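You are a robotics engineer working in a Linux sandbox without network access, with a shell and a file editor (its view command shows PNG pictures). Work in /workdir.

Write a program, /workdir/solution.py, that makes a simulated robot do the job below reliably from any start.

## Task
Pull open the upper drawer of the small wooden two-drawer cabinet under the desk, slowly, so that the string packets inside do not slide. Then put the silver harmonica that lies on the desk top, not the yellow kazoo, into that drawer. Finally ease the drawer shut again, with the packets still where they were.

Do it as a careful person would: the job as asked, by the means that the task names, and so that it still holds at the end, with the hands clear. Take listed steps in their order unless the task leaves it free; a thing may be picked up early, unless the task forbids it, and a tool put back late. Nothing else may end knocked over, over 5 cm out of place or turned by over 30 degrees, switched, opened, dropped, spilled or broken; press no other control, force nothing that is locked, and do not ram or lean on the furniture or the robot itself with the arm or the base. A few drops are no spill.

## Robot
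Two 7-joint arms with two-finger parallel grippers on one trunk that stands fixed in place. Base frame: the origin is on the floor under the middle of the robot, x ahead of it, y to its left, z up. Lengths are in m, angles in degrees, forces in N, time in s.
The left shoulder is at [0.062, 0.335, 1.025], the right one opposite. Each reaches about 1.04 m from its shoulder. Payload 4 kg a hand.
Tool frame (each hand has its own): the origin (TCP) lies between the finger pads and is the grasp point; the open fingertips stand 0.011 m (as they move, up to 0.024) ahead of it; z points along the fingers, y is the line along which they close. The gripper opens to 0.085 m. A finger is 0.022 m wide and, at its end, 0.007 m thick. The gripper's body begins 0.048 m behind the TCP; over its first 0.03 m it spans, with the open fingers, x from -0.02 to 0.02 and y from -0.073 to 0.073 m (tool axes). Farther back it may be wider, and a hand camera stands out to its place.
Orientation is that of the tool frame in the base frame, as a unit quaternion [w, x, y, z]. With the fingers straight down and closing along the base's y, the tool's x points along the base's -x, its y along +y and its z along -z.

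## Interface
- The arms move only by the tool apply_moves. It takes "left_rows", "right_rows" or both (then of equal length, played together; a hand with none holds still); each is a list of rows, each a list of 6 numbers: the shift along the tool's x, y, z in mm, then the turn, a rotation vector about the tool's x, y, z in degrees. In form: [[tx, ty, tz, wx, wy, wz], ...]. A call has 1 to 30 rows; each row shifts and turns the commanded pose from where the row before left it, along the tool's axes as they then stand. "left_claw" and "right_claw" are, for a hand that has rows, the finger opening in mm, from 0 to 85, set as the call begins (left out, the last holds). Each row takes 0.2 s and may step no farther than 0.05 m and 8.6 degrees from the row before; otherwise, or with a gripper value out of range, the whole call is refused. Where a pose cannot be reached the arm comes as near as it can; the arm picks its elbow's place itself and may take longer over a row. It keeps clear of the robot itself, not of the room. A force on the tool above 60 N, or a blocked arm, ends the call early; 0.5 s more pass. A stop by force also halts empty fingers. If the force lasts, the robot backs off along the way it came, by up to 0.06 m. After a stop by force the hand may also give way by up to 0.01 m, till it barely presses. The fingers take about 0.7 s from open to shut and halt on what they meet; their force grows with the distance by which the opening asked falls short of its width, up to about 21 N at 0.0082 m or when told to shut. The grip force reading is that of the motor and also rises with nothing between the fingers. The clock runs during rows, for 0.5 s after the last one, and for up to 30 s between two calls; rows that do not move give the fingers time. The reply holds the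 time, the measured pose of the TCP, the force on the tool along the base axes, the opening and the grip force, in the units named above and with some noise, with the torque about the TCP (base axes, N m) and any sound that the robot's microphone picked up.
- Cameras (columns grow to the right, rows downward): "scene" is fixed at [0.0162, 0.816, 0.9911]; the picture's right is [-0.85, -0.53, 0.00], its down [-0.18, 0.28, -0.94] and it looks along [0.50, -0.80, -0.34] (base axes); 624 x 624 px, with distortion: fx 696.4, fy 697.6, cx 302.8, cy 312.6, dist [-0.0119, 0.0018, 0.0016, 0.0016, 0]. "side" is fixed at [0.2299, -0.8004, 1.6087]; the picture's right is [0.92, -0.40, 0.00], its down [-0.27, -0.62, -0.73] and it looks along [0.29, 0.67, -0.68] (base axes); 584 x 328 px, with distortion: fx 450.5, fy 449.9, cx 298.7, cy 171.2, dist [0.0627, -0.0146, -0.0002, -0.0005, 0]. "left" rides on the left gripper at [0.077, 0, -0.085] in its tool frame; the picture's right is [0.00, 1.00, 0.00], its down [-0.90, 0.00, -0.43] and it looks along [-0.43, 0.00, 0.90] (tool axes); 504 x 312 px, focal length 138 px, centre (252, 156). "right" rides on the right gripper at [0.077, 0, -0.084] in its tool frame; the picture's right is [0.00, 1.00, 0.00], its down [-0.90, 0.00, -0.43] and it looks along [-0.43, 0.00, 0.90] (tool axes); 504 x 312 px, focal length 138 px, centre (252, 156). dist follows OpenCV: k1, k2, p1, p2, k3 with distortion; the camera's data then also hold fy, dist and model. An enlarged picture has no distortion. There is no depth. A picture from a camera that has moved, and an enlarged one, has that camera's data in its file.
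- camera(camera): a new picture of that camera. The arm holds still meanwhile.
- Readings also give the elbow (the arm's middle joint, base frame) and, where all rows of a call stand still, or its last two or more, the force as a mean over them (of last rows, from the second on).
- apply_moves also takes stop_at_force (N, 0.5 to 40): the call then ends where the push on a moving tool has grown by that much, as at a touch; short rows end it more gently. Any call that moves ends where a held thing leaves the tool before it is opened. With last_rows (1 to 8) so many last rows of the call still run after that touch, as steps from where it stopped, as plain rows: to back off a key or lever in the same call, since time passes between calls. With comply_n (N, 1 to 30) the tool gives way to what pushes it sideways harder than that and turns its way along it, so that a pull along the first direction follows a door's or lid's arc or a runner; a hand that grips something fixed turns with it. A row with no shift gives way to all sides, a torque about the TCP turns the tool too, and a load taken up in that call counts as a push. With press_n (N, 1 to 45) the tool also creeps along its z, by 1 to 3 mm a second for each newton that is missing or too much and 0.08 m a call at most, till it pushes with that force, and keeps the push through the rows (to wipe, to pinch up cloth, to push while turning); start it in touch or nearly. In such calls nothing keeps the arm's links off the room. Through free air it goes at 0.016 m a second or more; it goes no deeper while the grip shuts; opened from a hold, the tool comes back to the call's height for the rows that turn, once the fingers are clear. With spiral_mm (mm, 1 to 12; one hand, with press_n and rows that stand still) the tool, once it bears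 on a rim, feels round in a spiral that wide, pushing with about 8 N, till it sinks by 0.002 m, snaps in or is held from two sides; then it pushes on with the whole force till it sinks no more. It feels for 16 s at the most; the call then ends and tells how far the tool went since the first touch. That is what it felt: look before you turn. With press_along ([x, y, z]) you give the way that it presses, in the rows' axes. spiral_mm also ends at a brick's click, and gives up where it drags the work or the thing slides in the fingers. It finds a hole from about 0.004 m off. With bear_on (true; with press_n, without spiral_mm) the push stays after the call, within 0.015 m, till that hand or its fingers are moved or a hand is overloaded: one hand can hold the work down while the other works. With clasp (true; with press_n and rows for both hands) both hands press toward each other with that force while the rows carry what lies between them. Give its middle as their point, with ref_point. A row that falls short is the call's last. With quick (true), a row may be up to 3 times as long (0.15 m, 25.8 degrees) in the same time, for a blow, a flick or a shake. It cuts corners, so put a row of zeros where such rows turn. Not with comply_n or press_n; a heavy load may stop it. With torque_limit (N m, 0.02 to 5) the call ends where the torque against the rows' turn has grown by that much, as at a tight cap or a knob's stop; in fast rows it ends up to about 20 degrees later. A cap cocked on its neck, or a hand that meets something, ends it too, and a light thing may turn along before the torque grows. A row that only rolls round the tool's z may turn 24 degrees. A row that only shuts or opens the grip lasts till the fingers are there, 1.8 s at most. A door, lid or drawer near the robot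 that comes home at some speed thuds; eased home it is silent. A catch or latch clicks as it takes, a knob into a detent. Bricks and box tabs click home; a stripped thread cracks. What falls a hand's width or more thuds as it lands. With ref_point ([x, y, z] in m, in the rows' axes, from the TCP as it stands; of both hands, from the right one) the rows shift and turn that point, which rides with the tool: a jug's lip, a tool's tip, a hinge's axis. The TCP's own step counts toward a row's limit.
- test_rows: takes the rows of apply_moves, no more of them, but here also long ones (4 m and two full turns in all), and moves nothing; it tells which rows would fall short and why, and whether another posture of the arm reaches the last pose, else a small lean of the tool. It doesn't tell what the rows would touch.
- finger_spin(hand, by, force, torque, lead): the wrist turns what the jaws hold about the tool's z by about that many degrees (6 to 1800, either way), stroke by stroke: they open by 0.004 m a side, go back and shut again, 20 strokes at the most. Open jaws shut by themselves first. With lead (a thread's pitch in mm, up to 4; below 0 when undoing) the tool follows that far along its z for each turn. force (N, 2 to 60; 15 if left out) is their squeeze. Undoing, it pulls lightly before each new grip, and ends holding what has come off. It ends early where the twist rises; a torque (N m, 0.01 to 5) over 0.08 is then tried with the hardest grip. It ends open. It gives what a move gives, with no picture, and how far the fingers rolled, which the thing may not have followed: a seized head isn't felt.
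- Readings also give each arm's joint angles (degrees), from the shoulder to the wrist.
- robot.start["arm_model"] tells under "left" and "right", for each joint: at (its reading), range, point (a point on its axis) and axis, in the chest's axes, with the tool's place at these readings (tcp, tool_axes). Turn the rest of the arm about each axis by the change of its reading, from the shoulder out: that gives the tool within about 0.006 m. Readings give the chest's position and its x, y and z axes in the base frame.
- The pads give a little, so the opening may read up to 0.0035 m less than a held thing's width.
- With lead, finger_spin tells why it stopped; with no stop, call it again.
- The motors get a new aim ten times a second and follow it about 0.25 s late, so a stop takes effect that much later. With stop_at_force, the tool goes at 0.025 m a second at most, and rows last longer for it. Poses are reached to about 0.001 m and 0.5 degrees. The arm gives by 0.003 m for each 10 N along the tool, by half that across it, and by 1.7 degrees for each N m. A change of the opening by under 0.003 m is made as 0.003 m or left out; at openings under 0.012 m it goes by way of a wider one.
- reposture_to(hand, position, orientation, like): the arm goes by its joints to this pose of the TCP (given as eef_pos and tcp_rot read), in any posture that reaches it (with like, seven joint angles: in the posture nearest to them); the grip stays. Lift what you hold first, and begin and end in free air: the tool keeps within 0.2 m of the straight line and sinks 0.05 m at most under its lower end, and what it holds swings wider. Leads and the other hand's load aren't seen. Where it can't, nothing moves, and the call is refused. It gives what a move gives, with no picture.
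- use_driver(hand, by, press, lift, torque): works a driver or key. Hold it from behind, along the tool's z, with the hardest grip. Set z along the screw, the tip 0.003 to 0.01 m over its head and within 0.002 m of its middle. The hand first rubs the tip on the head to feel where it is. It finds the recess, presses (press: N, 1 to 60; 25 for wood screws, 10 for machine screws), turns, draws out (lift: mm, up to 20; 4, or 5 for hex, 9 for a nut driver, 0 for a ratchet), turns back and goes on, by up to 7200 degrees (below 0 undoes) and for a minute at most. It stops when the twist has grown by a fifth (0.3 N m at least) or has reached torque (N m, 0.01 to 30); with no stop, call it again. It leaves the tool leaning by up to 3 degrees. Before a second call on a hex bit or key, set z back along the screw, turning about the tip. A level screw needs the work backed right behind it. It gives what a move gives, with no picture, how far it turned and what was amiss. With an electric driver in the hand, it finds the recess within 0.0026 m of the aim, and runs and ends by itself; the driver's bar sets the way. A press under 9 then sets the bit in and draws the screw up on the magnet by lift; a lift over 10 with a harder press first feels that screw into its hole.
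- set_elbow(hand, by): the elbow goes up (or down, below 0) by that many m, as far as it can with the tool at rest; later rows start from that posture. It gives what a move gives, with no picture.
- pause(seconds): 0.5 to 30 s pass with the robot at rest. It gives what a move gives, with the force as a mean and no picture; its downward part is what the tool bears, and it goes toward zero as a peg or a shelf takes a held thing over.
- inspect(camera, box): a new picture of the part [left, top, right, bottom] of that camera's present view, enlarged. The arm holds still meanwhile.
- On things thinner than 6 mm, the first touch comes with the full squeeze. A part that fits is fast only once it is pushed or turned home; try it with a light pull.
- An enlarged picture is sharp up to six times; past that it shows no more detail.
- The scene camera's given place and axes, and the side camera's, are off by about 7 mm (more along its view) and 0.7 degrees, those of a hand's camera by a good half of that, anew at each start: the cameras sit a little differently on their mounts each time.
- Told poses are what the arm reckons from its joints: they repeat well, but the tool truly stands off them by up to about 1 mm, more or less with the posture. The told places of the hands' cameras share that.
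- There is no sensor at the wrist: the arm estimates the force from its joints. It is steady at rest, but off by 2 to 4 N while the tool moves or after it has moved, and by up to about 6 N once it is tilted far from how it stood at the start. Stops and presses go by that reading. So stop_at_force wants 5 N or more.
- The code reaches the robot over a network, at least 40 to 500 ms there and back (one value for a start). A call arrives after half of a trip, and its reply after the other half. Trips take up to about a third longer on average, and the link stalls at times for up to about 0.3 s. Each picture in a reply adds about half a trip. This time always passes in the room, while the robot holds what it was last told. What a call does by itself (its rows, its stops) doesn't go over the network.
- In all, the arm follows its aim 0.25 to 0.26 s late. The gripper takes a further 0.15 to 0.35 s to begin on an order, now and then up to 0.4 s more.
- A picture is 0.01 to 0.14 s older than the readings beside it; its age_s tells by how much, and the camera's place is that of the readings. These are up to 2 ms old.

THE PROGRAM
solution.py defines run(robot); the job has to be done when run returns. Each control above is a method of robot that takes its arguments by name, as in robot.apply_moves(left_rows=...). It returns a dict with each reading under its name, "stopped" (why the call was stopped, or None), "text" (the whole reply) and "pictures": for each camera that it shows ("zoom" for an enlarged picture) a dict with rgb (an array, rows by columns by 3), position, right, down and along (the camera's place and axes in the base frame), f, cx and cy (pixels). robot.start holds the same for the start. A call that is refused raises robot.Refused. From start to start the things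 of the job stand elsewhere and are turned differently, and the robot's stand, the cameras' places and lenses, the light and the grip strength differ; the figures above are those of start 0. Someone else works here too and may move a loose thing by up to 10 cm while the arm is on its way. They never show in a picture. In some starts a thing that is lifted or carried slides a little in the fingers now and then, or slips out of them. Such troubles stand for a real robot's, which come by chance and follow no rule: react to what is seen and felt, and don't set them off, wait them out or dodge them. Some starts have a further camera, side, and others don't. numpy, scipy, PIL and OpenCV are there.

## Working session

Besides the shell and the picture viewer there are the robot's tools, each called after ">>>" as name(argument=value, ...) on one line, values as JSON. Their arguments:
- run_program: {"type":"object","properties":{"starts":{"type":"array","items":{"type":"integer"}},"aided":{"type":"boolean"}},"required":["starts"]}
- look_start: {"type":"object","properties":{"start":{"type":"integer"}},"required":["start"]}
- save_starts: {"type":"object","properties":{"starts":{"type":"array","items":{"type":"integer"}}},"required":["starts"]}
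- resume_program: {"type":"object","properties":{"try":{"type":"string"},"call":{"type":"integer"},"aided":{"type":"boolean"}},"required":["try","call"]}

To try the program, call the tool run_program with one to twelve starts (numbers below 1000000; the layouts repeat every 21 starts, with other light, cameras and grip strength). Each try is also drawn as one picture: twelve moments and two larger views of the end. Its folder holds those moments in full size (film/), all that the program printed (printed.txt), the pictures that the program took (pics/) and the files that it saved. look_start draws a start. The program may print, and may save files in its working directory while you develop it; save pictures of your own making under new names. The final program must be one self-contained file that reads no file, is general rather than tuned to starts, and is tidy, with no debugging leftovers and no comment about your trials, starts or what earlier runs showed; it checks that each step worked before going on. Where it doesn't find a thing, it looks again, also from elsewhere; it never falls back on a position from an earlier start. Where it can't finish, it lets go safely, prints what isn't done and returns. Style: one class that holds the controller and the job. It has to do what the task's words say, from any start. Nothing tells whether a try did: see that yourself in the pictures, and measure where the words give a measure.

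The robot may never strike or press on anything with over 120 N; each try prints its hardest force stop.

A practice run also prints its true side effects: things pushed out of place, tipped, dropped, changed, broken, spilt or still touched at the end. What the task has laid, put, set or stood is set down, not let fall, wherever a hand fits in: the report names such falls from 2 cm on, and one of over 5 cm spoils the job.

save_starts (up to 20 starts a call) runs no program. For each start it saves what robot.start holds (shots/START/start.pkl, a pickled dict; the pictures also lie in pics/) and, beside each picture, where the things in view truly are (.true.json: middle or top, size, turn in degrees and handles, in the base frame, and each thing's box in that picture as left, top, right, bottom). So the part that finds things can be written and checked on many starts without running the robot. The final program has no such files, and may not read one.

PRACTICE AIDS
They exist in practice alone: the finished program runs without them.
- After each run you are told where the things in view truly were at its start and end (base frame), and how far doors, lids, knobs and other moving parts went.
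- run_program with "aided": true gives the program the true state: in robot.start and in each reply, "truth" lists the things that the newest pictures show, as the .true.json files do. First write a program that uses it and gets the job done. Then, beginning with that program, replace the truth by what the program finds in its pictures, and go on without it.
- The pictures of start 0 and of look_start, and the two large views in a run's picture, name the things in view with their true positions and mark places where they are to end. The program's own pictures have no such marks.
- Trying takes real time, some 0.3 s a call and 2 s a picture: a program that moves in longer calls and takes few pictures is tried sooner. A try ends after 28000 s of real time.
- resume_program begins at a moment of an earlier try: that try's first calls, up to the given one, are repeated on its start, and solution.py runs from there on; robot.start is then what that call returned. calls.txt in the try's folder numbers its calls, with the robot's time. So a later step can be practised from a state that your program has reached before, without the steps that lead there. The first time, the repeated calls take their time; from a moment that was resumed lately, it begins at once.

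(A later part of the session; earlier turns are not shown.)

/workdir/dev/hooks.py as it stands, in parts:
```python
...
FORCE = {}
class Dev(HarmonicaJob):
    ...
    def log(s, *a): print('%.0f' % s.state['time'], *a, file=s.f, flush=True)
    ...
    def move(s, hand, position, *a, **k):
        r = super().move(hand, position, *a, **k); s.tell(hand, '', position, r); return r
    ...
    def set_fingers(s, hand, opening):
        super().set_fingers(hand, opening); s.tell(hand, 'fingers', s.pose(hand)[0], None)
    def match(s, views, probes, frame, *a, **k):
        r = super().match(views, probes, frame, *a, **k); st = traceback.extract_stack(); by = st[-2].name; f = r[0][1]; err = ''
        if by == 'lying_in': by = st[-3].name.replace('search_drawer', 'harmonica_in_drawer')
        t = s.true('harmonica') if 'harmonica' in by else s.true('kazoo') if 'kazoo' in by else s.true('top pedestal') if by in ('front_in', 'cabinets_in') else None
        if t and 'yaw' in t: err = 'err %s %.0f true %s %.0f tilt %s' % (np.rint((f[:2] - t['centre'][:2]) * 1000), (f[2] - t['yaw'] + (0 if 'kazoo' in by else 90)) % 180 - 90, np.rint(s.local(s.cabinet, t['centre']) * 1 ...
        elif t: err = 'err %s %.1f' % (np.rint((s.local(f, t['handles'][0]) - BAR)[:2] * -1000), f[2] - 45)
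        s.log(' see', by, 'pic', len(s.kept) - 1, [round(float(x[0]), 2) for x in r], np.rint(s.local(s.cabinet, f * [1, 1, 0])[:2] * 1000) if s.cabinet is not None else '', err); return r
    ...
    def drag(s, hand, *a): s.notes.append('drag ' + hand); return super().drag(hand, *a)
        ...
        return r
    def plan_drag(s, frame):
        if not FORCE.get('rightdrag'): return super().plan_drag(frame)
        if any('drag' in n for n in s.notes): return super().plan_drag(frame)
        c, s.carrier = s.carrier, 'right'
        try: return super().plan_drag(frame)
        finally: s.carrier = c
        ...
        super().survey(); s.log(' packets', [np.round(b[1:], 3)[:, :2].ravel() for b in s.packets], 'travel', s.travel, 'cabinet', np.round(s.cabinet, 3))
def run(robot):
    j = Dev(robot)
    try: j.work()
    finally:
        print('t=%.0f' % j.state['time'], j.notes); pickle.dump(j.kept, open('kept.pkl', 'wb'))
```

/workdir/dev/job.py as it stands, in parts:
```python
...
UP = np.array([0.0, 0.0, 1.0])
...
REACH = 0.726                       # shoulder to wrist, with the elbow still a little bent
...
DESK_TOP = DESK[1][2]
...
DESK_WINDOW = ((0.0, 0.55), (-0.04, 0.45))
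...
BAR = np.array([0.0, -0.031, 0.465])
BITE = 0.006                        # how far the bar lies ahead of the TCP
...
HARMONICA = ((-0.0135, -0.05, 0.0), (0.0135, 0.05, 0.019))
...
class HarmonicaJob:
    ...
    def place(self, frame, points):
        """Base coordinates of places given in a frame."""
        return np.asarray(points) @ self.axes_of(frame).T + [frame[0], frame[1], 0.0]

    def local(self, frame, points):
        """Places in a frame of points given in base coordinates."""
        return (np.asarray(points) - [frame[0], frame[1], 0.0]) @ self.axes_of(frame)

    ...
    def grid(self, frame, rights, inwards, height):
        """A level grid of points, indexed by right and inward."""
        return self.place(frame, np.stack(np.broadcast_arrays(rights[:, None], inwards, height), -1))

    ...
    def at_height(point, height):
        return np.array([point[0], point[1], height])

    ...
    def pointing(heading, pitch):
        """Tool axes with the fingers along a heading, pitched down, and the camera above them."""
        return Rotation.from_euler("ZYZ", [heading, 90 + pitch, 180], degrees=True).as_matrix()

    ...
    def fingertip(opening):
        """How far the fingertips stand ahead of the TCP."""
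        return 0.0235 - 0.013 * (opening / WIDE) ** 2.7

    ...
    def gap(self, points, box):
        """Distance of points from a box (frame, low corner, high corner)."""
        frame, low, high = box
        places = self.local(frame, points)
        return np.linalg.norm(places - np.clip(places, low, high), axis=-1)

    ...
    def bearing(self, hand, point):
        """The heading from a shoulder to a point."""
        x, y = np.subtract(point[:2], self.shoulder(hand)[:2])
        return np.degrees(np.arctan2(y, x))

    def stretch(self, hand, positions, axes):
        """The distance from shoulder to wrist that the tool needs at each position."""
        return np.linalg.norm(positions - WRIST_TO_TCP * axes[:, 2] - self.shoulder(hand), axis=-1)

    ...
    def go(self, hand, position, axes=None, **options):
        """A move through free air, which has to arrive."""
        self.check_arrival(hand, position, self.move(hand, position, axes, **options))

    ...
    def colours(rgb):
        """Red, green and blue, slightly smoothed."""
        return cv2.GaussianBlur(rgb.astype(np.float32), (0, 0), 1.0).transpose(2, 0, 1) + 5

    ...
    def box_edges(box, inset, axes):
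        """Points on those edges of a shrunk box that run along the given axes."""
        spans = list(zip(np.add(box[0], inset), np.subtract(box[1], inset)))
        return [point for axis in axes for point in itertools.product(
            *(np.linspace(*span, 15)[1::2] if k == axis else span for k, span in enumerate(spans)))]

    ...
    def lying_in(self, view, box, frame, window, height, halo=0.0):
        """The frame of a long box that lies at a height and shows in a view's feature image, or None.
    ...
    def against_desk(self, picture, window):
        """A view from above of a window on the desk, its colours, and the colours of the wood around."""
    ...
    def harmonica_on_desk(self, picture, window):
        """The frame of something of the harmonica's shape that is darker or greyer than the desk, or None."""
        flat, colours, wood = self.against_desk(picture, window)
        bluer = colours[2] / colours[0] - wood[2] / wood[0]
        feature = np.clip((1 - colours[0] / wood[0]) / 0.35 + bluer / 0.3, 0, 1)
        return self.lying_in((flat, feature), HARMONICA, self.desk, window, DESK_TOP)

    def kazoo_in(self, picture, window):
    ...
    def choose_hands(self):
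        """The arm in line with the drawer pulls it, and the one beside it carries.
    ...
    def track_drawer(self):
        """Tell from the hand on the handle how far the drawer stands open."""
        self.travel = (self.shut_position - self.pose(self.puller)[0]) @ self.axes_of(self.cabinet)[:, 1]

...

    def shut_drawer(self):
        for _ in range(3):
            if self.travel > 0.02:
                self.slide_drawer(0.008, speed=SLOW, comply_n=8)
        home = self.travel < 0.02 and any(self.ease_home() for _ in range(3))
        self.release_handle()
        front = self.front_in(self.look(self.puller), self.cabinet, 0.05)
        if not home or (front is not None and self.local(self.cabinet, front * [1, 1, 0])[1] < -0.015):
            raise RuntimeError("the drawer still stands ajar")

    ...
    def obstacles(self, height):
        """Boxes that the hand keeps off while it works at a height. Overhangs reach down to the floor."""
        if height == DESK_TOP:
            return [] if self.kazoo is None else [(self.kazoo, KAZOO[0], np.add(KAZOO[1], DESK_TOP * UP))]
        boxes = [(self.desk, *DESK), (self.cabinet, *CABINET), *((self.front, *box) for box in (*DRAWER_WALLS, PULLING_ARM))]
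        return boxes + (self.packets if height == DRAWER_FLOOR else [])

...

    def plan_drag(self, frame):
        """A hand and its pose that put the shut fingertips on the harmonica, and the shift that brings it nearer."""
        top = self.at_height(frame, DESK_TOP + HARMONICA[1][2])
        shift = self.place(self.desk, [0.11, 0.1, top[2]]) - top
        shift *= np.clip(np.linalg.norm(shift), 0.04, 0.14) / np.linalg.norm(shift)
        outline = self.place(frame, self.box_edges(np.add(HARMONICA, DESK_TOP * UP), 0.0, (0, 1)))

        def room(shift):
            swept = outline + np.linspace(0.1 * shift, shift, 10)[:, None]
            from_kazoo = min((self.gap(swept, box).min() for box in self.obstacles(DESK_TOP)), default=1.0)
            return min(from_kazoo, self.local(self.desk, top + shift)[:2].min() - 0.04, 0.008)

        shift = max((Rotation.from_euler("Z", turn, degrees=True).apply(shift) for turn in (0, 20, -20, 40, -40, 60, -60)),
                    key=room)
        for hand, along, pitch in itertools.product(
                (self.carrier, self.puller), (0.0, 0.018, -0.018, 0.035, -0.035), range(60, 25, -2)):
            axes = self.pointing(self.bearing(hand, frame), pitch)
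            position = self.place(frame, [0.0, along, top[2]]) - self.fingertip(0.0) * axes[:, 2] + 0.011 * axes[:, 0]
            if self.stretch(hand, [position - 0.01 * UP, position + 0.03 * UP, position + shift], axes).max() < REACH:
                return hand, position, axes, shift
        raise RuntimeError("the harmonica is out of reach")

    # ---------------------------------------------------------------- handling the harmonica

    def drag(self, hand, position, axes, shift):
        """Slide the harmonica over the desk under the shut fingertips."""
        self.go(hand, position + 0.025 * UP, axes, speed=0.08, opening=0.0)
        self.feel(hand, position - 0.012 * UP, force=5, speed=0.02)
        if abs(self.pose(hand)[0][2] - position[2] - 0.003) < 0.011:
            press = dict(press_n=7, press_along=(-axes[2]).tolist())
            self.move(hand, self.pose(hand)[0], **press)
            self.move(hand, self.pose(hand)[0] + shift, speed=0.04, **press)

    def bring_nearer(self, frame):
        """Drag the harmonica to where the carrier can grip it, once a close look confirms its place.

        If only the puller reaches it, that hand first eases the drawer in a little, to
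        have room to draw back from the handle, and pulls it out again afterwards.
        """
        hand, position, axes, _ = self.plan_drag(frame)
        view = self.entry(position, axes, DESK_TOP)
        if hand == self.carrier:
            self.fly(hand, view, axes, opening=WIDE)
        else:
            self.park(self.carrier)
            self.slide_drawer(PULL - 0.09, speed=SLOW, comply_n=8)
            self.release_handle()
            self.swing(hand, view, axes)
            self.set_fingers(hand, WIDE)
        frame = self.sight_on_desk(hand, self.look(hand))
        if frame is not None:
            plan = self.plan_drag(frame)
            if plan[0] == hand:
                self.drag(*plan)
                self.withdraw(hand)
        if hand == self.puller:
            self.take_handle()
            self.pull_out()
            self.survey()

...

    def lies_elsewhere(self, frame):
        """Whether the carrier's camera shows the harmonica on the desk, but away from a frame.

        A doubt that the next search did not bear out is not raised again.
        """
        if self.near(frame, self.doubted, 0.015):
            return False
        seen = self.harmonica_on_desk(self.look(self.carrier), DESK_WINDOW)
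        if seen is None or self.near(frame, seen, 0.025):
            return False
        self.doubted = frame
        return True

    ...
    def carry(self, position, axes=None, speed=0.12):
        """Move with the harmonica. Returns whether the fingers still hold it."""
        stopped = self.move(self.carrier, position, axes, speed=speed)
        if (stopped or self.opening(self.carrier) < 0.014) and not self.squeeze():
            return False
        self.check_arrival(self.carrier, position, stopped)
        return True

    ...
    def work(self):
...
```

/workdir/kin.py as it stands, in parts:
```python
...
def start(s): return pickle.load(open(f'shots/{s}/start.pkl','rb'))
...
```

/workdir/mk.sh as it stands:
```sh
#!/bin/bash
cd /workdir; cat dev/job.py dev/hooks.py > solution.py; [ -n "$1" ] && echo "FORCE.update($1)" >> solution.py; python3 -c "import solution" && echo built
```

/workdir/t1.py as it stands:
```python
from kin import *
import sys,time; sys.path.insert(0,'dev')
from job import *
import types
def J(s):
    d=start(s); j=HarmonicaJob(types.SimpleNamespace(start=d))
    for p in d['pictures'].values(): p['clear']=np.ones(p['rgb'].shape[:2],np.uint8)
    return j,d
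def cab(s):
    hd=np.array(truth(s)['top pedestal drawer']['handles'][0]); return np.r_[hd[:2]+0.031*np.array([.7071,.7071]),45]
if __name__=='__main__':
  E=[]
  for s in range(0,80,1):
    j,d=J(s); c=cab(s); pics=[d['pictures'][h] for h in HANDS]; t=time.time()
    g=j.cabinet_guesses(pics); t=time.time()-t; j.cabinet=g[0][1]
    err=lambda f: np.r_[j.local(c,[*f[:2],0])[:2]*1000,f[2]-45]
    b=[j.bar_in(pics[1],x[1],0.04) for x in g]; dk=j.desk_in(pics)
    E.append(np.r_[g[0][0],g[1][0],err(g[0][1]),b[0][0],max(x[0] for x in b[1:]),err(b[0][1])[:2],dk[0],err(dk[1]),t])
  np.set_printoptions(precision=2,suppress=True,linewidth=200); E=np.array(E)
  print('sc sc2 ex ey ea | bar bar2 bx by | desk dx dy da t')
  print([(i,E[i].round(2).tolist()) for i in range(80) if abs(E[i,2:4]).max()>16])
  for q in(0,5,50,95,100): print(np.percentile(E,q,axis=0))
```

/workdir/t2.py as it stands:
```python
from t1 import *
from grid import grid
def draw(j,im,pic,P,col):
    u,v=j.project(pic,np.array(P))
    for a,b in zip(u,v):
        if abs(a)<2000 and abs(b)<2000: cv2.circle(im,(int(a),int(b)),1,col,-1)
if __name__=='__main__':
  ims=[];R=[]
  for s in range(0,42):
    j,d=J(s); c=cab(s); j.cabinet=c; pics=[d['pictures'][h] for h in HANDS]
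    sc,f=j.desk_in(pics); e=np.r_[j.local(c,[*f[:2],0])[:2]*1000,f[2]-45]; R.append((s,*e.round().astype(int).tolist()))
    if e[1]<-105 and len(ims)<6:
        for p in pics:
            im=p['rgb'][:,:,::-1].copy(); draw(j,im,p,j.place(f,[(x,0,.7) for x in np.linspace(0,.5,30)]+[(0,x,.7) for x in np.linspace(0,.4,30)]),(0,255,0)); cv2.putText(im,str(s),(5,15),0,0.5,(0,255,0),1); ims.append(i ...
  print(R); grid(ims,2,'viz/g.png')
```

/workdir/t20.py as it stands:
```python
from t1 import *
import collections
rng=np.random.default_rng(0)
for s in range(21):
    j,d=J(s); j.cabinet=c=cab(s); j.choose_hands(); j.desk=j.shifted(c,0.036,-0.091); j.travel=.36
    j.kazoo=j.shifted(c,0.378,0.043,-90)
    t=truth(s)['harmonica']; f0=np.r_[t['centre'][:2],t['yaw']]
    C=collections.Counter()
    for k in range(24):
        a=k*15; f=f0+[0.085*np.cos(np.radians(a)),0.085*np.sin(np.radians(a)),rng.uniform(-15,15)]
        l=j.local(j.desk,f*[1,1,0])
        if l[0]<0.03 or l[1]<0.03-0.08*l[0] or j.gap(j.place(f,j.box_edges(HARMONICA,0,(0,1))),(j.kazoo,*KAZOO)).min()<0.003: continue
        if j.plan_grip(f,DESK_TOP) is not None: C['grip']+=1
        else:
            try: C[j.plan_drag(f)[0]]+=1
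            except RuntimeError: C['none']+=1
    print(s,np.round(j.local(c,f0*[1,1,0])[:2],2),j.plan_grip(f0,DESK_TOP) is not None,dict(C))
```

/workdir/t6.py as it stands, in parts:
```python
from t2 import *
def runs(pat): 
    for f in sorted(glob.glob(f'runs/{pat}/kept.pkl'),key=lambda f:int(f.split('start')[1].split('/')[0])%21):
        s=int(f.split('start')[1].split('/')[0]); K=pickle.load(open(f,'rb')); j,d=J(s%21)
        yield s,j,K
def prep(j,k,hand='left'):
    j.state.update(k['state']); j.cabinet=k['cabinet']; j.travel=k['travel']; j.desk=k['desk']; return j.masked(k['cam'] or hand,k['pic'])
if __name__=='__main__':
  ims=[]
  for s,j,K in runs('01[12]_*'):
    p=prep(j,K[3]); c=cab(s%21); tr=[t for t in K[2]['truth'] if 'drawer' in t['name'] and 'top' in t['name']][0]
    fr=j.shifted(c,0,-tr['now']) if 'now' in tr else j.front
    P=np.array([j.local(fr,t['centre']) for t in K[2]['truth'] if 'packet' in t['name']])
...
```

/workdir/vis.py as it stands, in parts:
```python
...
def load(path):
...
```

```bash
cd /workdir; tail -n +15 runs/026_start6/log.txt | cut -c1-140
```

```text
59 L survey swung at -120 -200 900 miss 0 F 1 0 0 w85 q 22 19 -1 122 -28 18 46 e -44 -27 142 
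61 L look_into_drawer  at -119 -200 772 miss 1 F 2 0 0 w85 q 6 41 -25 127 -35 -12 59 e -36 -15 134 
64 L look_over_desk  at 0 -61 900 miss 0 F 0 0 2 w85 q 11 33 -13 110 -46 -8 50 e -38 -19 137 
64  see desk_in pic 4 [0.58] [ 45. -86.] 
64  packets [array([-0.068,  0.057,  0.176,  0.301])] travel 0.35930185813160226 cabinet [ 0.686  0.159 45.068]
64  see harmonica_on_desk pic 5 [0.56, 0.35, 0.24] [288.  79.] err [-2.  6.] -2 true [293.  76. 709.] -98 tilt 0
64  see kazoo_in pic 6 [0.66, 0.66, 0.3] [383.  45.] err [3. 2.] 2 true [382.  41. 711.] -45 tilt 0
64  see harmonica_on_desk pic 6 [0.53, 0.23, 0.21] [288.  79.] err [-2.  6.] -1 true [293.  76. 709.] -98 tilt 0
64  plan None
69 L park swung at -251 -3 950 miss 1 F 1 -1 0 w85 q -1 11 1 120 -2 24 3 e -52 -26 143 
73 R slide_drawer  at -1 -312 471 miss 5 F -5 5 2 w10 q 26 106 -2 107 9 -87 -76 e 4 -41 91 
76 R release_handle fingers at -1 -312 471 miss 0 F 2 2 0 w36 q 26 106 -2 107 9 -87 -76 e 4 -41 91 
79 R release_handle  at -2 -346 496 miss 4 F 4 3 2 w36 q 24 105 -2 115 11 -94 -75 e 5 -42 91 
81 R release_handle  at -3 -344 575 miss 1 F 2 3 0 w36 q 24 96 -2 127 10 -97 -74 e 5 -40 98 
84 R release_handle  at -1 -200 600 miss 1 F 3 2 1 w36 q 28 82 -6 111 4 -68 -77 e 2 -40 108 
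88 R bring_nearer  at 0 -201 901 miss 2 F 3 3 1 w36 q 26 35 -10 126 -1 -35 -78 e -2 -57 137 
95 R bring_nearer  at 256 6 803 miss 0 F 3 3 2 w36 q 21 66 0 57 2 10 -1 e 6 -44 119 
95 R bring_nearer swung at 256 6 803 miss 0 F 3 3 2 w36 q 21 66 0 57 2 10 -1 e 6 -44 119 
98 R bring_nearer fingers at 256 6 803 miss 0 F 3 2 2 w85 q 21 66 0 57 2 10 -1 e 6 -44 119 
98  see harmonica_on_desk pic 7 [0.53, 0.37, 0.25] [289.  73.] err [-6.  1.] 0 true [293.  76. 709.] -98 tilt 0
98  see kazoo_in pic 8 [0.67, 0.67, 0.37] [377.  40.] err [-5.  2.] 1 true [382.  41. 711.] -45 tilt 0
98  see harmonica_on_desk pic 8 [0.53, 0.28, 0.24] [289.  73.] err [-5.  1.] 2 true [293.  76. 709.] -98 tilt 0
101 R drag  at 286 65 769 miss 0 F 2 2 0 w0 q 20 81 -1 28 1 24 0 e 8 -42 108 
105 R drag  at 286 64 731 miss 1 F 2 3 1 w0 q 20 85 -1 26 1 22 0 e 8 -41 106 
107 R withdraw  at 286 65 776 miss 0 F 2 1 -1 w0 q 20 81 -1 29 1 24 0 e 8 -42 109 
109 R withdraw  at 258 0 791 miss 1 F 2 2 0 w85 q 20 67 -1 59 2 7 -1 e 6 -44 118 
112 R take_handle  at 257 1 899 miss 1 F 2 2 -1 w85 q 20 58 -1 57 2 18 -1 e 5 -47 124 
120 R take_handle  at 0 -199 600 miss 1 F 2 2 1 w85 q 32 82 0 111 7 -69 -85 e 0 -39 108 
120 R take_handle swung at 0 -199 600 miss 1 F 2 2 1 w85 q 32 82 0 111 7 -69 -85 e 0 -39 108 
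123 R take_handle  at -3 -344 576 miss 1 F 4 4 0 w36 q 28 96 3 127 11 -98 -81 e 2 -39 98 
125 R take_handle  at -6 -367 507 miss 1 F 3 4 1 w36 q 28 106 4 119 11 -100 -81 e 2 -41 90 
125  see front_in pic 9 [0.79] [  -0. -266.] err [-6.  9.] 0.1
127 R take_handle  at -4 -334 492 miss 1 F 2 3 0 w36 q 28 105 2 113 10 -93 -82 e 2 -41 91 
130 R take_handle  at -1 -307 471 miss 6 F 2 2 2 w36 q 29 105 2 107 10 -87 -83 e 1 -40 91 STOP the force on the tool changed by as much
133 R take_handle  at -1 -284 468 miss 3 F 0 1 4 w36 q 30 104 1 104 9 -83 -83 e 1 -40 92 
135 R take_handle  at -1 -285 469 miss 3 F 2 4 0 w36 q 29 104 1 104 9 -83 -83 e 1 -40 92 
137 R take_handle fingers at -1 -285 468 miss 0 F 2 4 0 w10 q 29 104 1 104 9 -83 -83 e 1 -40 92 
142 R slide_drawer  at -1 -393 468 miss 3 F 7 6 0 w10 q 25 113 4 114 14 -102 -80 e 4 -43 86 
145 L survey swung at -120 -200 900 miss 1 F 2 2 0 w85 q 24 19 0 122 -30 18 48 e -44 -27 142 
147 L look_into_drawer  at -120 -200 772 miss 0 F 1 -1 1 w85 q 6 41 -24 127 -32 -11 57 e -36 -15 134 
150 L look_over_desk  at -1 -61 900 miss 0 F 1 2 2 w85 q 12 33 -11 110 -49 -7 52 e -38 -20 137 
150  see desk_in pic 12 [0.59] [ 43. -87.] 
150  packets [array([-0.068,  0.053,  0.178,  0.299])] travel 0.3570883416909533 cabinet [ 0.686  0.159 45.068]
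150  see harmonica_on_desk pic 13 [0.59, 0.34, 0.27] [329. 143.] err [-1.  6.] 1 true [333. 140. 709.] -94 tilt 0
150  see kazoo_in pic 14 [0.65, 0.65, 0.29] [382.  45.] err [3. 2.] 1 true [382.  41. 711.] -45 tilt 0
150  see harmonica_on_desk pic 14 [0.56, 0.23, 0.21] [327. 143.] err [-2.  6.] -2 true [333. 140. 709.] -94 tilt 0
150  plan None
155 L bring_nearer  at 229 130 800 miss 1 F -1 1 2 w85 q 2 77 -30 59 -19 -18 47 e -27 -4 112 
155  see harmonica_on_desk pic 15 [0.47, 0.29, 0.26] [331. 143.] err [1. 3.] -1 true [333. 140. 709.] -94 tilt 0
155  see kazoo_in pic 16 [0.62, 0.62, 0.3] [385.  41.] err [ 2. -3.] -1 true [382.  41. 711.] -45 tilt 0
155  see harmonica_on_desk pic 16 [0.43, 0.43, 0.22] [332. 144.] err [2. 4.] -2 true [333. 140. 709.] -94 tilt 0
158 R let_go fingers at -1 -396 468 miss 0 F 4 3 2 w36 q 25 113 4 114 14 -102 -79 e 4 -43 86 
162 R let_go  at -3 -413 482 miss 22 F 4 4 1 w36 q -19 118 -16 117 37 -82 -31 e 23 -64 82 
```

View /workdir/runs/026_start6/film.png

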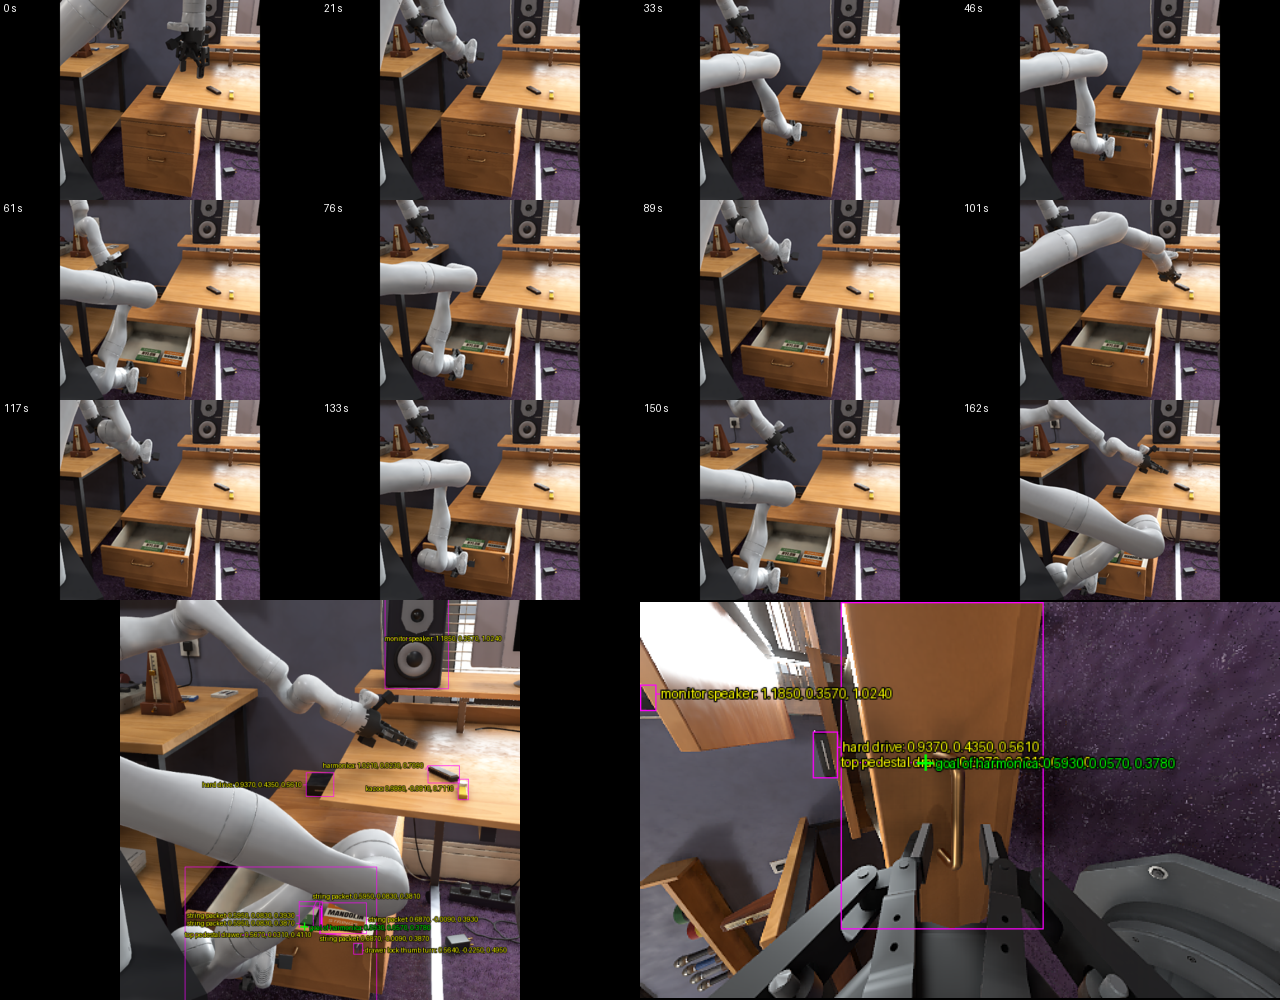

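```bash
cd /workdir; python3 - <<'E'
s=open('dev/job.py').read()
old=s[s.index("    def plan_drag"):s.index("    # ---------------------------------------------------------------- handling")]
new='''    def plan_drag(self, frame):
        """A hand and its pose that put the shut fingertips on the harmonica, as steep and central as reach allows."""
        def pose(hand, along, pitch):
            axes = self.pointing(self.bearing(hand, frame), pitch)
            spot = self.place(frame, [0.0, along, DESK_TOP + HARMONICA[1][2]])
            return hand, spot - self.fingertip(0.0) * axes[:, 2] + 0.011 * axes[:, 0], axes

        choices = itertools.product((self.carrier, self.puller), (0.0, 0.018, -0.018, 0.036, -0.036), range(60, 21, -2))
        plan = min(itertools.starmap(pose, choices), key=lambda plan: max(self.stretch(*plan), REACH - 0.003))
        if self.stretch(*plan) > REACH + 0.01:
            raise RuntimeError("the harmonica is out of reach")
        return plan

    def way_nearer(self, frame):
        """A shift of the harmonica toward the desk's corner that keeps it on the desk and off the kazoo."""
        centre = self.at_height(frame, DESK_TOP)
        direct = self.place(self.desk, [0.11, 0.1, DESK_TOP]) - centre
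        direct *= np.clip(np.linalg.norm(direct), 0.04, 0.14) / np.linalg.norm(direct)
        outline = self.place(frame, self.box_edges(np.add(HARMONICA, DESK_TOP * UP), 0.0, (0, 1)))

        def room(shift):
            swept = outline + np.linspace(0.1 * shift, shift, 10)[:, None]
            from_kazoo = min((self.gap(swept, box).min() for box in self.obstacles(DESK_TOP)), default=1.0)
            return min(from_kazoo, self.local(self.desk, centre + shift)[:2].min() - 0.04, 0.008)

        turns = (0, 20, -20, 40, -40, 60, -60)
        return max((Rotation.from_euler("Z", turn, degrees=True).apply(direct) for turn in turns), key=room)

'''
s=s.replace(old,new)
s=s.replace("hand, position, axes, _ = self.plan_drag(frame)","hand, position, axes = self.plan_drag(frame)")
s=s.replace("self.drag(*plan)","self.drag(*plan, self.way_nearer(frame))")
s=s.replace("        self.go(hand, position + 0.025 * UP, axes, speed=0.08, opening=0.0)","        self.move(hand, position + 0.025 * UP, axes, speed=0.08, opening=0.0)")
open('dev/job.py','w').write(s)
h=open('dev/hooks.py').read()
h=h[:h.index("def run(robot):")]+'''    def carry(s, position, *a, **k):
        by = traceback.extract_stack()[-2].name; s.n = getattr(s, 'n', 0) + 1
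        if FORCE.get('drop') == s.n:
            s.log('FORCED DROP'); here = s.pose(s.carrier)[0]
            s.move(s.carrier, here + FORCE['share'] * (position - here), speed=0.1); s.set_fingers(s.carrier, 0.04); s.set_fingers(s.carrier, 0.0)
        return super().carry(position, *a, **k)
    def open_drawer(s):
        if 'resume' not in FORCE: return super().open_drawer()
        s.cabinet = np.array(FORCE['resume']); s.choose_hands(); s.on_handle = True
        s.shut_position = s.place(s.cabinet, BAR) - BITE * s.pulling_axes[:, 2]; s.track_drawer()
def run(robot):
    if 'resume' in FORCE and 'arm_model' not in robot.start: robot.start['arm_model'] = FORCE['arms']
    j = Dev(robot)
    try: j.work()
    finally:
        print('t=%.0f' % j.state['time'], j.notes); pickle.dump(j.kept, open('kept.pkl', 'wb'))
'''
open('dev/hooks.py','w').write(h)
E
sed -n '44,58p' runs/026_start6/calls.txt | cut -c1-120; python3 t20.py | grep -E "none|right"; ./mk.sh "resume=[0.686,0.159,45.068], arms=$(python3 -c "import pickle,json;print(json.dumps(pickle.load(open('shots/6/start.pkl','rb'))['arm_model']))")"
```

```text
44 124.8 s apply_moves
45 124.9 s camera
46 126.7 s apply_moves
47 129.8 s apply_moves
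48 133.4 s apply_moves
49 134.6 s apply_moves
50 137.1 s apply_moves
51 141.9 s apply_moves
52 145.0 s reposture_to
53 147.1 s apply_moves
54 147.2 s camera
55 147.4 s inspect
56 150.2 s apply_moves
57 150.3 s camera
58 150.7 s camera
2 [ 0.38 -0.06] False {'right': 4, 'left': 2, 'grip': 4}
6 [0.29 0.08] False {'right': 2, 'left': 12, 'grip': 4}Traceback (most recent call last):
  File "<string>", line 1, in <module>
    import solution
  File "/workdir/solution.py", line 1097, in <module>
    FORCE.update(resume=[0.686,0.159,45.068], arms={"left": {"at": [-34.56, 47.92, -75.84, 81.79, 46.3, 85.17, 140.13], "range": [[-175.0, 175.0], [-126.0, 126.0], [-175.0, 175.0], [2.0, 145.0], [-175.0, 175.0], [-117.0, 117.0], [-175.0, 175.0]], "point": [[0.06, 0.33, -0.1284], [0.057, 0.3344, 0.0], [0.1819, 0.4283, 0.141], [0.308, 0.5132, 0.2865], [0.465, 0.3766, 0.2736], [0.546, 0.3088, 0.2647], [0.546, 0.3088, 0.0973]], "axis": [[0.0, 0.0, -1.0], [-0.5673, 0.8235, 0.0], [0.6113, 0.4211, 0.6701], [0.3963, 0.57, -0.7197], [0.7653, -0.6381, -0.084], [0.6405, 0.768, 0.0011], [0.0008, 0.0007, -1.0]], "slides": [false, false, false, false, false, false, false], "tcp": [0.5461, 0.3089, -0.0448], "tool_axes": [[-1.0, -0.0009, -0.0008], [-0.0009, 1.0, 0.0007], [0.0008, 0.0007, -1.0]]}, "right": {"at": [-27.8, 46.75, -64.92, 82.23, 42.47, 77.65, 141.09], "range": [[-175.0, 175.0], [-126.0, 126.0], [-175.0, 175.0], [2.0, 145.0], [-175.0, 175.0], [-117.0, 117.0], [-175.0, 175.0]], "point": [[0.06, -0.33, -0.1284], [0.0575, -0.3348, 0.0], [0.1901, -0.4119, 0.1441], [0.3234, -0.4791, 0.2925], [0.4796, -0.3469, 0.2522], [0.56, -0.2818, 0.2296], [0.56, -0.2816, 0.0622]], "axis": [[0.0, 0.0, 1.0], [0.4664, 0.8846, 0.0], [-0.6443, 0.3397, -0.6852], [-0.3512, 0.6644, 0.6597], [-0.7602, -0.6137, 0.2134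], [-0.6282, 0.7781, 0.0001], [-0.0004, -0.0004, 1.0]], "slides": [false, false, false, false, false, false, false], "tcp": [0.56, -0.2815, -0.0799], "tool_axes": [[-1.0, -0.0001, -0.0004], [-0.0001, 1.0, 0.0004], [0.0004, 0.0004, -1.0]]}})
                                                                                                                                                                                                                                                                                                                                                                                                                                                                                                                                                                                                                                          ^^^^^
NameError: name 'false' is not defined. Did you mean: 'False'?
```

```bash
cd /workdir; cat > rs.sh <<'E'
#!/bin/bash
# rs.sh start "cabinet" "extra force"
cd /workdir; ./mk.sh "resume=[$2], arms=$(python3 -c "import pickle;print(pickle.load(open('shots/$1/start.pkl','rb'))['arm_model'])"), $3" 2>&1 | tail -1 | cut -c1-200
E
chmod +x rs.sh; ./rs.sh 6 0.686,0.159,45.068
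```

```text
built
```

>>> resume_program(try="026_start6", call=51, aided=true)

```text
start 6: the program ran to its end; ended at 331 s after 87 calls; force stops 0; side effects: none; picture: runs/027_start6/film.png
truly, at the start (base frame, m): top pedestal drawer middle [0.822, 0.286, 0.411], slid to 0.0 (shut 0.0, open 0.38); harmonica middle [0.948, 0.006, 0.709], turned -98.0 degrees
truly, at the end (base frame, m): top pedestal drawer middle [0.822, 0.286, 0.411], slid to -0.0 (shut 0.0, open 0.38); harmonica middle [0.751, 0.4, 0.387], turned 76.0 degrees; string packet middle [0.758, 0.246, 0.393], turned -45.0 degrees; string packet middle [0.85, 0.154, 0.393], turned -43.0 degrees; string packet middle [0.85, 0.338, 0.393], turned -47.0 degrees; string packet middle [0.942, 0.246, 0.393], turned -47.0 degrees; drawer lock thumb turn middle [0.819, 0.03, 0.495], turned to -0.0 degrees (shut 0.0, open 90.0); string packet middle [0.758, 0.246, 0.387], turned -48.0 degrees; string packet middle [0.85, 0.154, 0.387], turned -44.0 degrees; string packet middle [0.85, 0.154, 0.381], turned -49.0 degrees
truly, parts that move: top pedestal drawer slides from 0 (shut) to 380 (open) mm: 0 at the start, 0 to 361.3 on the way, -0 at the end; drawer lock thumb turn turns from 0 (shut) to 90 (open) degrees: -0 at the start, -0 to -0 on the way, -0 at the end; bottom pedestal drawer slides from 0 (shut) to 380 (open) mm: 0 at the start, 0 to 0 on the way, 0 at the end
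The harmonica lies in the drawer and the drawer is shut.
t=330 ['drag left', 'drag left', 'drag left', 'drag left']
```

```bash
cd /workdir; grep -vE "kazoo|look_" runs/027_start6/log.txt | sed -E 's/ q .* e [-0-9 ]+/ /; s/see harmonica_on_//; s/ tilt 0//; s/the force on the tool changed by as much//' | head -64 | cut -c1-110
```

```text
145 L survey swung at -120 -200 900 miss 0 F 1 1 1 w85 
150  see desk_in pic 2 [0.64] [ 39. -86.] 
150  packets [array([-0.068,  0.054,  0.178,  0.298])] travel 0.3564766473951549 cabinet [ 0.686  0.159 45.068
150  desk pic 3 [0.57, 0.33, 0.27] [328. 144.] err [-1.  6.] 1 true [333. 140. 709.] -94
150  desk pic 4 [0.56, 0.22, 0.21] [326. 142.] err [-4.  7.] -1 true [333. 140. 709.] -94
150  plan None
155 L bring_nearer  at 248 102 797 miss 1 F 0 1 2 w85 
155  desk pic 5 [0.46, 0.32, 0.26] [332. 143.] err [1. 3.] -1 true [333. 140. 709.] -94
155  desk pic 6 [0.41, 0.41, 0.21] [332. 144.] err [1. 3.] 3 true [333. 140. 709.] -94
159 L drag  at 292 161 764 miss 1 F 0 2 1 w0 
162 L drag  at 292 162 738 miss 12 F 1 2 3 w0 STOP 
163 L drag  at 293 162 738 miss 1 F 1 1 6 w0 
169 L drag  at 179 81 738 miss 1 F 2 1 6 w0 
172 L withdraw  at 178 81 778 miss 5 F 0 2 1 w0 
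174 L withdraw  at 117 50 790 miss 1 F 0 0 2 w85 
174  desk pic 7 [0.49, 0.3, 0.26] [218.  64.] err [1. 3.] -2 true [220.  61. 709.] -92
174  desk pic 8 [0.51, 0.51, 0.25] [214.  62.] err [-4.  5.] -10 true [220.  61. 709.] -92
174  plan None
178 L bring_nearer  at 148 30 805 miss 1 F 0 1 1 w85 
178  desk pic 9 [0.47, 0.27, 0.24] [219.  65.] err [2. 4.] 1 true [220.  61. 709.] -92
178  desk pic 10 [0.46, 0.46, 0.21] [212.  59.] err [-7.  4.] -3 true [220.  61. 709.] -92
181 L drag  at 211 58 770 miss 1 F 0 1 2 w0 
184 L drag  at 211 58 745 miss 12 F 1 1 0 w0 STOP 
186 L drag  at 212 58 745 miss 1 F -1 2 6 w0 
190 L drag  at 151 15 726 miss 19 F 5 0 6 w0 
192 L withdraw  at 148 14 763 miss 8 F 1 0 1 w0 
194 L withdraw  at 87 -16 790 miss 0 F 1 0 0 w85 
194  desk pic 11 [0.44, 0.23, 0.23] [218.  68.] err [2. 4.] 2 true [219.  63. 709.] -93
194  desk pic 12 [0.45, 0.43, 0.23] [211.  62.] err [-7.  4.] -7 true [219.  63. 709.] -93
194  plan None
196 L bring_nearer  at 146 30 804 miss 1 F 0 1 0 w85 
196  desk pic 13 [0.47, 0.27, 0.25] [218.  67.] err [2. 3.] 1 true [219.  63. 709.] -93
196  desk pic 14 [0.46, 0.46, 0.21] [212.  61.] err [-7.  3.] -2 true [219.  63. 709.] -93
200 L drag  at 210 60 770 miss 1 F 0 0 2 w0 
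203 L drag  at 211 61 745 miss 12 F 1 2 1 w0 STOP 
204 L drag  at 212 60 745 miss 1 F 0 1 5 w0 
208 L drag  at 150 15 726 miss 19 F 2 0 5 w0 
211 L withdraw  at 148 13 765 miss 7 F 1 1 0 w0 
213 L withdraw  at 88 -15 790 miss 1 F 1 0 0 w85 
213  desk pic 15 [0.44, 0.22, 0.21] [208.  62.] err [3. 4.] 2 true [209.  57. 709.] -91
213  desk pic 16 [0.44, 0.44, 0.23] [202.  56.] err [-5.  4.] -9 true [209.  57. 709.] -91
213  plan ('pitch', 46, 'open', 0.085, 'skew', 36)
216 L transfer  at 130 80 786 miss 1 F 1 0 1 w85 
216  desk pic 17 [0.48, 0.28, 0.26] [209.  61.] err [3. 2.] -2 true [209.  57. 709.] -91
216  desk pic 18 [0.48, 0.46, 0.23] [206.  59.] err [-1.  3.] -12 true [209.  57. 709.] -91
216  plan None
220 L bring_nearer  at 141 27 806 miss 1 F 0 1 -1 w85 
220  desk pic 19 [0.45, 0.26, 0.25] [209.  62.] err [4. 3.] 2 true [209.  57. 709.] -91
220  desk pic 20 [0.46, 0.21, 0.2] [202.  55.] err [-7.  3.] -2 true [209.  57. 709.] -91
224 L drag  at 200 54 770 miss 0 F 1 1 1 w0 
227 L drag  at 200 54 745 miss 12 F 1 0 0 w0 STOP 
228 L drag  at 200 54 745 miss 1 F 0 1 5 w0 
232 L drag  at 150 16 745 miss 3 F 3 0 6 w0 
234 L withdraw  at 148 13 782 miss 8 F 0 0 2 w0 
236 L withdraw  at 87 -15 790 miss 1 F 0 0 1 w85 
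236  desk pic 21 [0.47, 0.23, 0.23] [151.  16.] err [-5.  4.] -6 true [157.  17. 709.] -89
236  desk pic 22 [0.47, 0.23, 0.21] [149.  15.] err [-7.  4.] -8 true [157.  17. 709.] -89
236  plan ('pitch', 54, 'open', 0.075, 'skew', 16)
240 L transfer  at 89 59 788 miss 0 F 2 0 2 w85 
240  desk pic 23 [0.51, 0.28, 0.27] [159.  21.] err [5. 2.] -0 true [157.  17. 709.] -89
240  desk pic 24 [0.5, 0.27, 0.18] [159.  22.] err [5. 2.] -0 true [157.  17. 709.] -89
240  plan ('pitch', 54, 'open', 0.073, 'skew', 12)
244 L grip  at 155 24 772 miss 1 F 1 0 0 w73 
244  desk pic 25 [0.48, 0.28, 0.25] [161.  19.] err [ 5. -1.] 1 true [157.  17. 709.] -89
```

```bash
cd /workdir; cat > t21.py <<'E'
from t6 import *
ims=[]
for s,j,K in runs('027_*'):
    for i in (10,22,24):
        k=K[i]; p=prep(j,k); t=[t for t in k['truth'] if 'harmonica' in t['name']][0]
        ar=j.local(j.desk,t['centre'])[:2,None]
        flat,col,wood=j.against_desk(p,ar+(-.03,.03))
        bl=col[2]/col[0]-wood[2]/wood[0]; f=np.clip((1-col[0]/wood[0])/.35+bl/.3,0,1)
        im=p['rgb'][:,:,::-1].copy(); tf=np.r_[t['centre'][:2],t['yaw']]
        draw(j,im,p,j.place(tf,j.box_edges(np.add(HARMONICA,.7*UP),0,(0,1))),(0,255,0))
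        a=cv2.resize(flat['rgb'][:,:,::-1],(312,312)); b=cv2.resize(cv2.cvtColor(np.uint8(f*255),cv2.COLOR_GRAY2BGR),(312,312))
        ims.append(np.hstack([im,a,b]))
grid(ims,1,'viz/g.png',0.9)
E
python3 t21.py
```

```text
(no output)
```

View /workdir/viz/g.png

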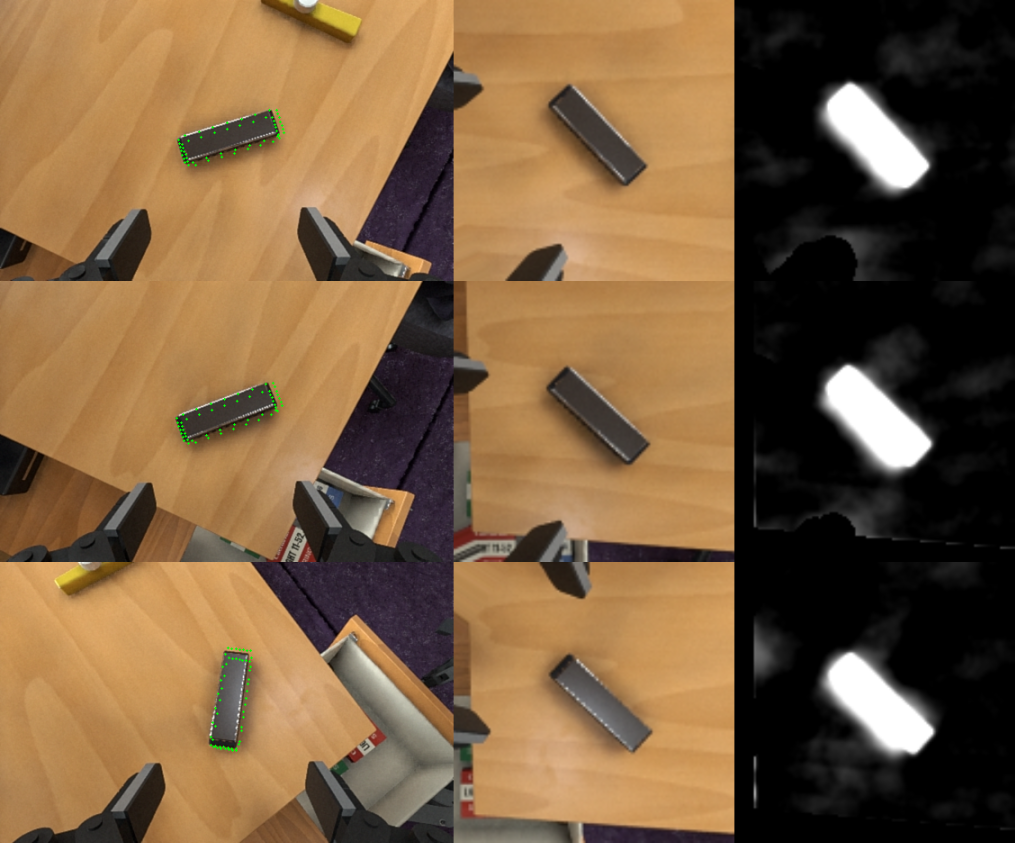

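```bash
cd /workdir; cat > t22.py <<'E'
from t6 import *
import pickle,os
if not os.path.exists('viz/hd.pkl'):
    D=[]
    for pat in ('013_*','017_*','022_start[15][37]','023_*','025_*','026_*','027_*'):
      for s,j,K in runs(pat):
        n=0
        for i,k in enumerate(K):
            if k['desk'] is None or not k['truth'] or 'drawer' in ' '.join(k['by']).replace('shut_','xx') and 'search_drawer' in k['by'] or 'take_handle' in k['by'] or 'shut_drawer' in k['by'] or 'look_into_drawer' in k['by']: continue
            t=[t for t in k['truth'] if 'harmonica' in t['name']]
            if not t or abs(t[0]['centre'][2]-.709)>.003: continue
            n+=1
            if n>8: break
            t=t[0]; hand=k['cam'] or 'left'; p=prep(j,k)
            ar=j.local(j.desk,t['centre'])[:2,None]+np.array([[.007],[-.005]])
            flat,col,wood=j.against_desk(p,ar+(-.03,.03))
            D.append((s,i,'zoom' if k['control']=='inspect' else 'grip' if 'lies_elsewhere' in k['by'] else 'wide',flat,col,wood,j.desk,ar,np.r_[t['centre'][:2],t['yaw']]))
    pickle.dump(D,open('viz/hd.pkl','wb'))
D=pickle.load(open('viz/hd.pkl','rb')); j,_=J(0); print(len(D))
sc=[]; m=j.match; j.match=lambda *a,**kw:(lambda r:(sc.append((r[0][0],r[0][1])),r)[1])(m(*a,**kw))
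def ev(name,F,halo):
    R={}
    for s,i,kind,flat,col,wood,desk,ar,tf in D:
        j.lying_in((flat,F(col,wood)),HARMONICA,desk,ar+(-.03,.03),DESK_TOP,halo=halo); score,f=sc[-1]
        R.setdefault(kind,[]).append([score,*(1000*j.local(tf,f*[1,1,0])[:2]),(f[2]-tf[2]+90)%180-90])
    print(name,halo,' | '.join('%s sc %.2f/%.2f rms %.1f %.1f %.1f max %.0f %.0f %.0f'%(k,np.min(np.array(v)[:,0]),np.median(np.array(v)[:,0]),*np.sqrt((np.array(v)[:,1:]**2).mean(0)),*np.abs(np.array(v)[:,1:]).max(0)) for k,v in R.items()),flush=True)
def mk(d0,d1,b): return lambda c,w: np.clip(np.maximum(1-c[0]/w[0]-d0,0)/d1+(c[2]/c[0]-w[2]/w[0])/b,0,1)
if __name__=='__main__':
    ev('old',lambda c,w:np.clip((1-c[0]/w[0])/.35+(c[2]/c[0]-w[2]/w[0])/.3,0,1),0)
    ev('old',lambda c,w:np.clip((1-c[0]/w[0])/.35+(c[2]/c[0]-w[2]/w[0])/.3,0,1),0.002)
    ev('.15 .4 .4',mk(.15,.4,.4),0); ev('.15 .4 .4',mk(.15,.4,.4),0.0015)
    ev('.25 .4 .4',mk(.25,.4,.4),0); ev('0 .8 .5',mk(0,.8,.5),0)
E
time python3 t22.py
```

```text
208
old 0 wide sc 0.41/0.57 rms 3.1 4.1 2.2 max 11 10 15 | zoom sc 0.39/0.50 rms 3.8 4.5 3.7 max 12 11 13 | grip sc 0.31/0.53 rms 6.3 4.2 10.8 max 26 18 55
old 0.002 wide sc 0.41/0.68 rms 3.1 4.1 1.6 max 12 12 7 | zoom sc 0.45/0.67 rms 3.9 4.2 1.8 max 8 11 9 | grip sc 0.30/0.72 rms 7.0 4.7 11.8 max 32 16 60
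.15 .4 .4 0 wide sc 0.40/0.72 rms 2.9 4.6 1.1 max 12 13 5 | zoom sc 0.47/0.68 rms 3.0 4.1 1.8 max 8 11 13 | grip sc 0.29/0.73 rms 6.2 4.1 10.0 max 22 11 45
.15 .4 .4 0.0015 wide sc 0.40/0.72 rms 3.0 4.4 1.7 max 10 14 7 | zoom sc 0.46/0.76 rms 3.0 3.7 1.2 max 7 15 4 | grip sc 0.28/0.77 rms 4.0 3.5 4.5 max 14 9 23
.25 .4 .4 0 wide sc 0.37/0.71 rms 3.0 4.6 1.3 max 12 14 6 | zoom sc 0.43/0.72 rms 2.8 3.7 1.4 max 7 11 9 | grip sc 0.29/0.76 rms 5.8 3.5 9.0 max 22 7 34
0 .8 .5 0 wide sc 0.36/0.66 rms 2.9 4.1 1.0 max 12 12 5 | zoom sc 0.43/0.64 rms 2.8 4.2 1.1 max 8 13 4 | grip sc 0.25/0.69 rms 4.9 3.3 5.8 max 20 7 27
real	1m25.493s
user	1m23.223s
sys	0m2.188s
```

```bash
cd /workdir; python3 - <<'E'
s=open('dev/job.py').read()
s=s.replace('''        bluer = colours[2] / colours[0] - wood[2] / wood[0]
        feature = np.clip((1 - colours[0] / wood[0]) / 0.35 + bluer / 0.3, 0, 1)
        return self.lying_in((flat, feature), HARMONICA, self.desk, window, DESK_TOP)
''','''        darker_than_shadow = np.maximum(0.85 - colours[0] / wood[0], 0)
        bluer = colours[2] / colours[0] - wood[2] / wood[0]
        feature = np.clip((darker_than_shadow + bluer) / 0.4, 0, 1)
        return self.lying_in((flat, feature), HARMONICA, self.desk, window, DESK_TOP, halo=0.0015)
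''')
open('dev/job.py','w').write(s)
E
cat > t23.py <<'E'
from t6 import *
R=[]
for pat in ('013_*','017_*','023_*','025_*','026_*','027_*'):
  for s,j,K in runs(pat):
    sc=[]; m=j.match; j.match=lambda *a,m=m,**kw:(lambda r:(sc.append(r),r)[1])(m(*a,**kw))
    n=0
    for i,k in enumerate(K):
        if k['desk'] is None or not k['truth'] or k['control']!='camera' or not({'search_desk','lies_elsewhere','bring_nearer'}&set(k['by'])): continue
        t=[t for t in k['truth'] if 'harmonica' in t['name']]
        n+=1
        if n>5 or not t: continue
        j.harmonica_on_desk(prep(j,k),DESK_WINDOW); r=sc[-1]; c=np.array(t[0]['centre'][:2])
        tr=[x[0] for x in r if np.hypot(*(x[1][:2]-c))<.02]; fa=[x[0] for x in r if np.hypot(*(x[1][:2]-c))>.05]
        R.append((max(tr,default=0),max(fa,default=0),s,i,'lies_elsewhere' in k['by'],pat))
print(len(R)); print([(round(float(r[0]),2),*r[2:]) for r in sorted(R)[:10]]); print([(round(float(r[1]),2),round(float(r[0]),2),*r[2:]) for r in sorted(R,key=lambda r:-r[1])[:10]])
E
time python3 t23.py
```

```text
117
[(0.0, 2, 9, False, '026_*'), (0.0, 6, 9, False, '026_*'), (0.0, 6, 10, False, '026_*'), (0.0, 9, 15, False, '013_*'), (0.0, 0, 11, False, '013_*'), (0.0, 2, 10, False, '026_*'), (0.0, 2, 15, False, '013_*'), (0.0, 9, 16, False, '013_*'), (0.0, 9, 17, False, '013_*'), (0.0, 0, 12, False, '013_*')]
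[(0.42, 0.7, 16, 9, False, '017_*'), (0.39, 0.6, 6, 5, False, '025_*'), (0.39, 0.71, 6, 7, False, '013_*'), (0.38, 0.65, 6, 7, False, '026_*'), (0.38, 0.59, 6, 5, False, '026_*'), (0.38, 0.61, 6, 5, False, '013_*'), (0.37, 0.82, 7, 7, False, '013_*'), (0.36, 0.61, 6, 3, False, '027_*'), (0.35, 0.58, 6, 12, False, '026_*'), (0.34, 0.65, 6, 5, False, '027_*')]
real	0m27.818s
user	0m26.639s
sys	0m1.414s
```

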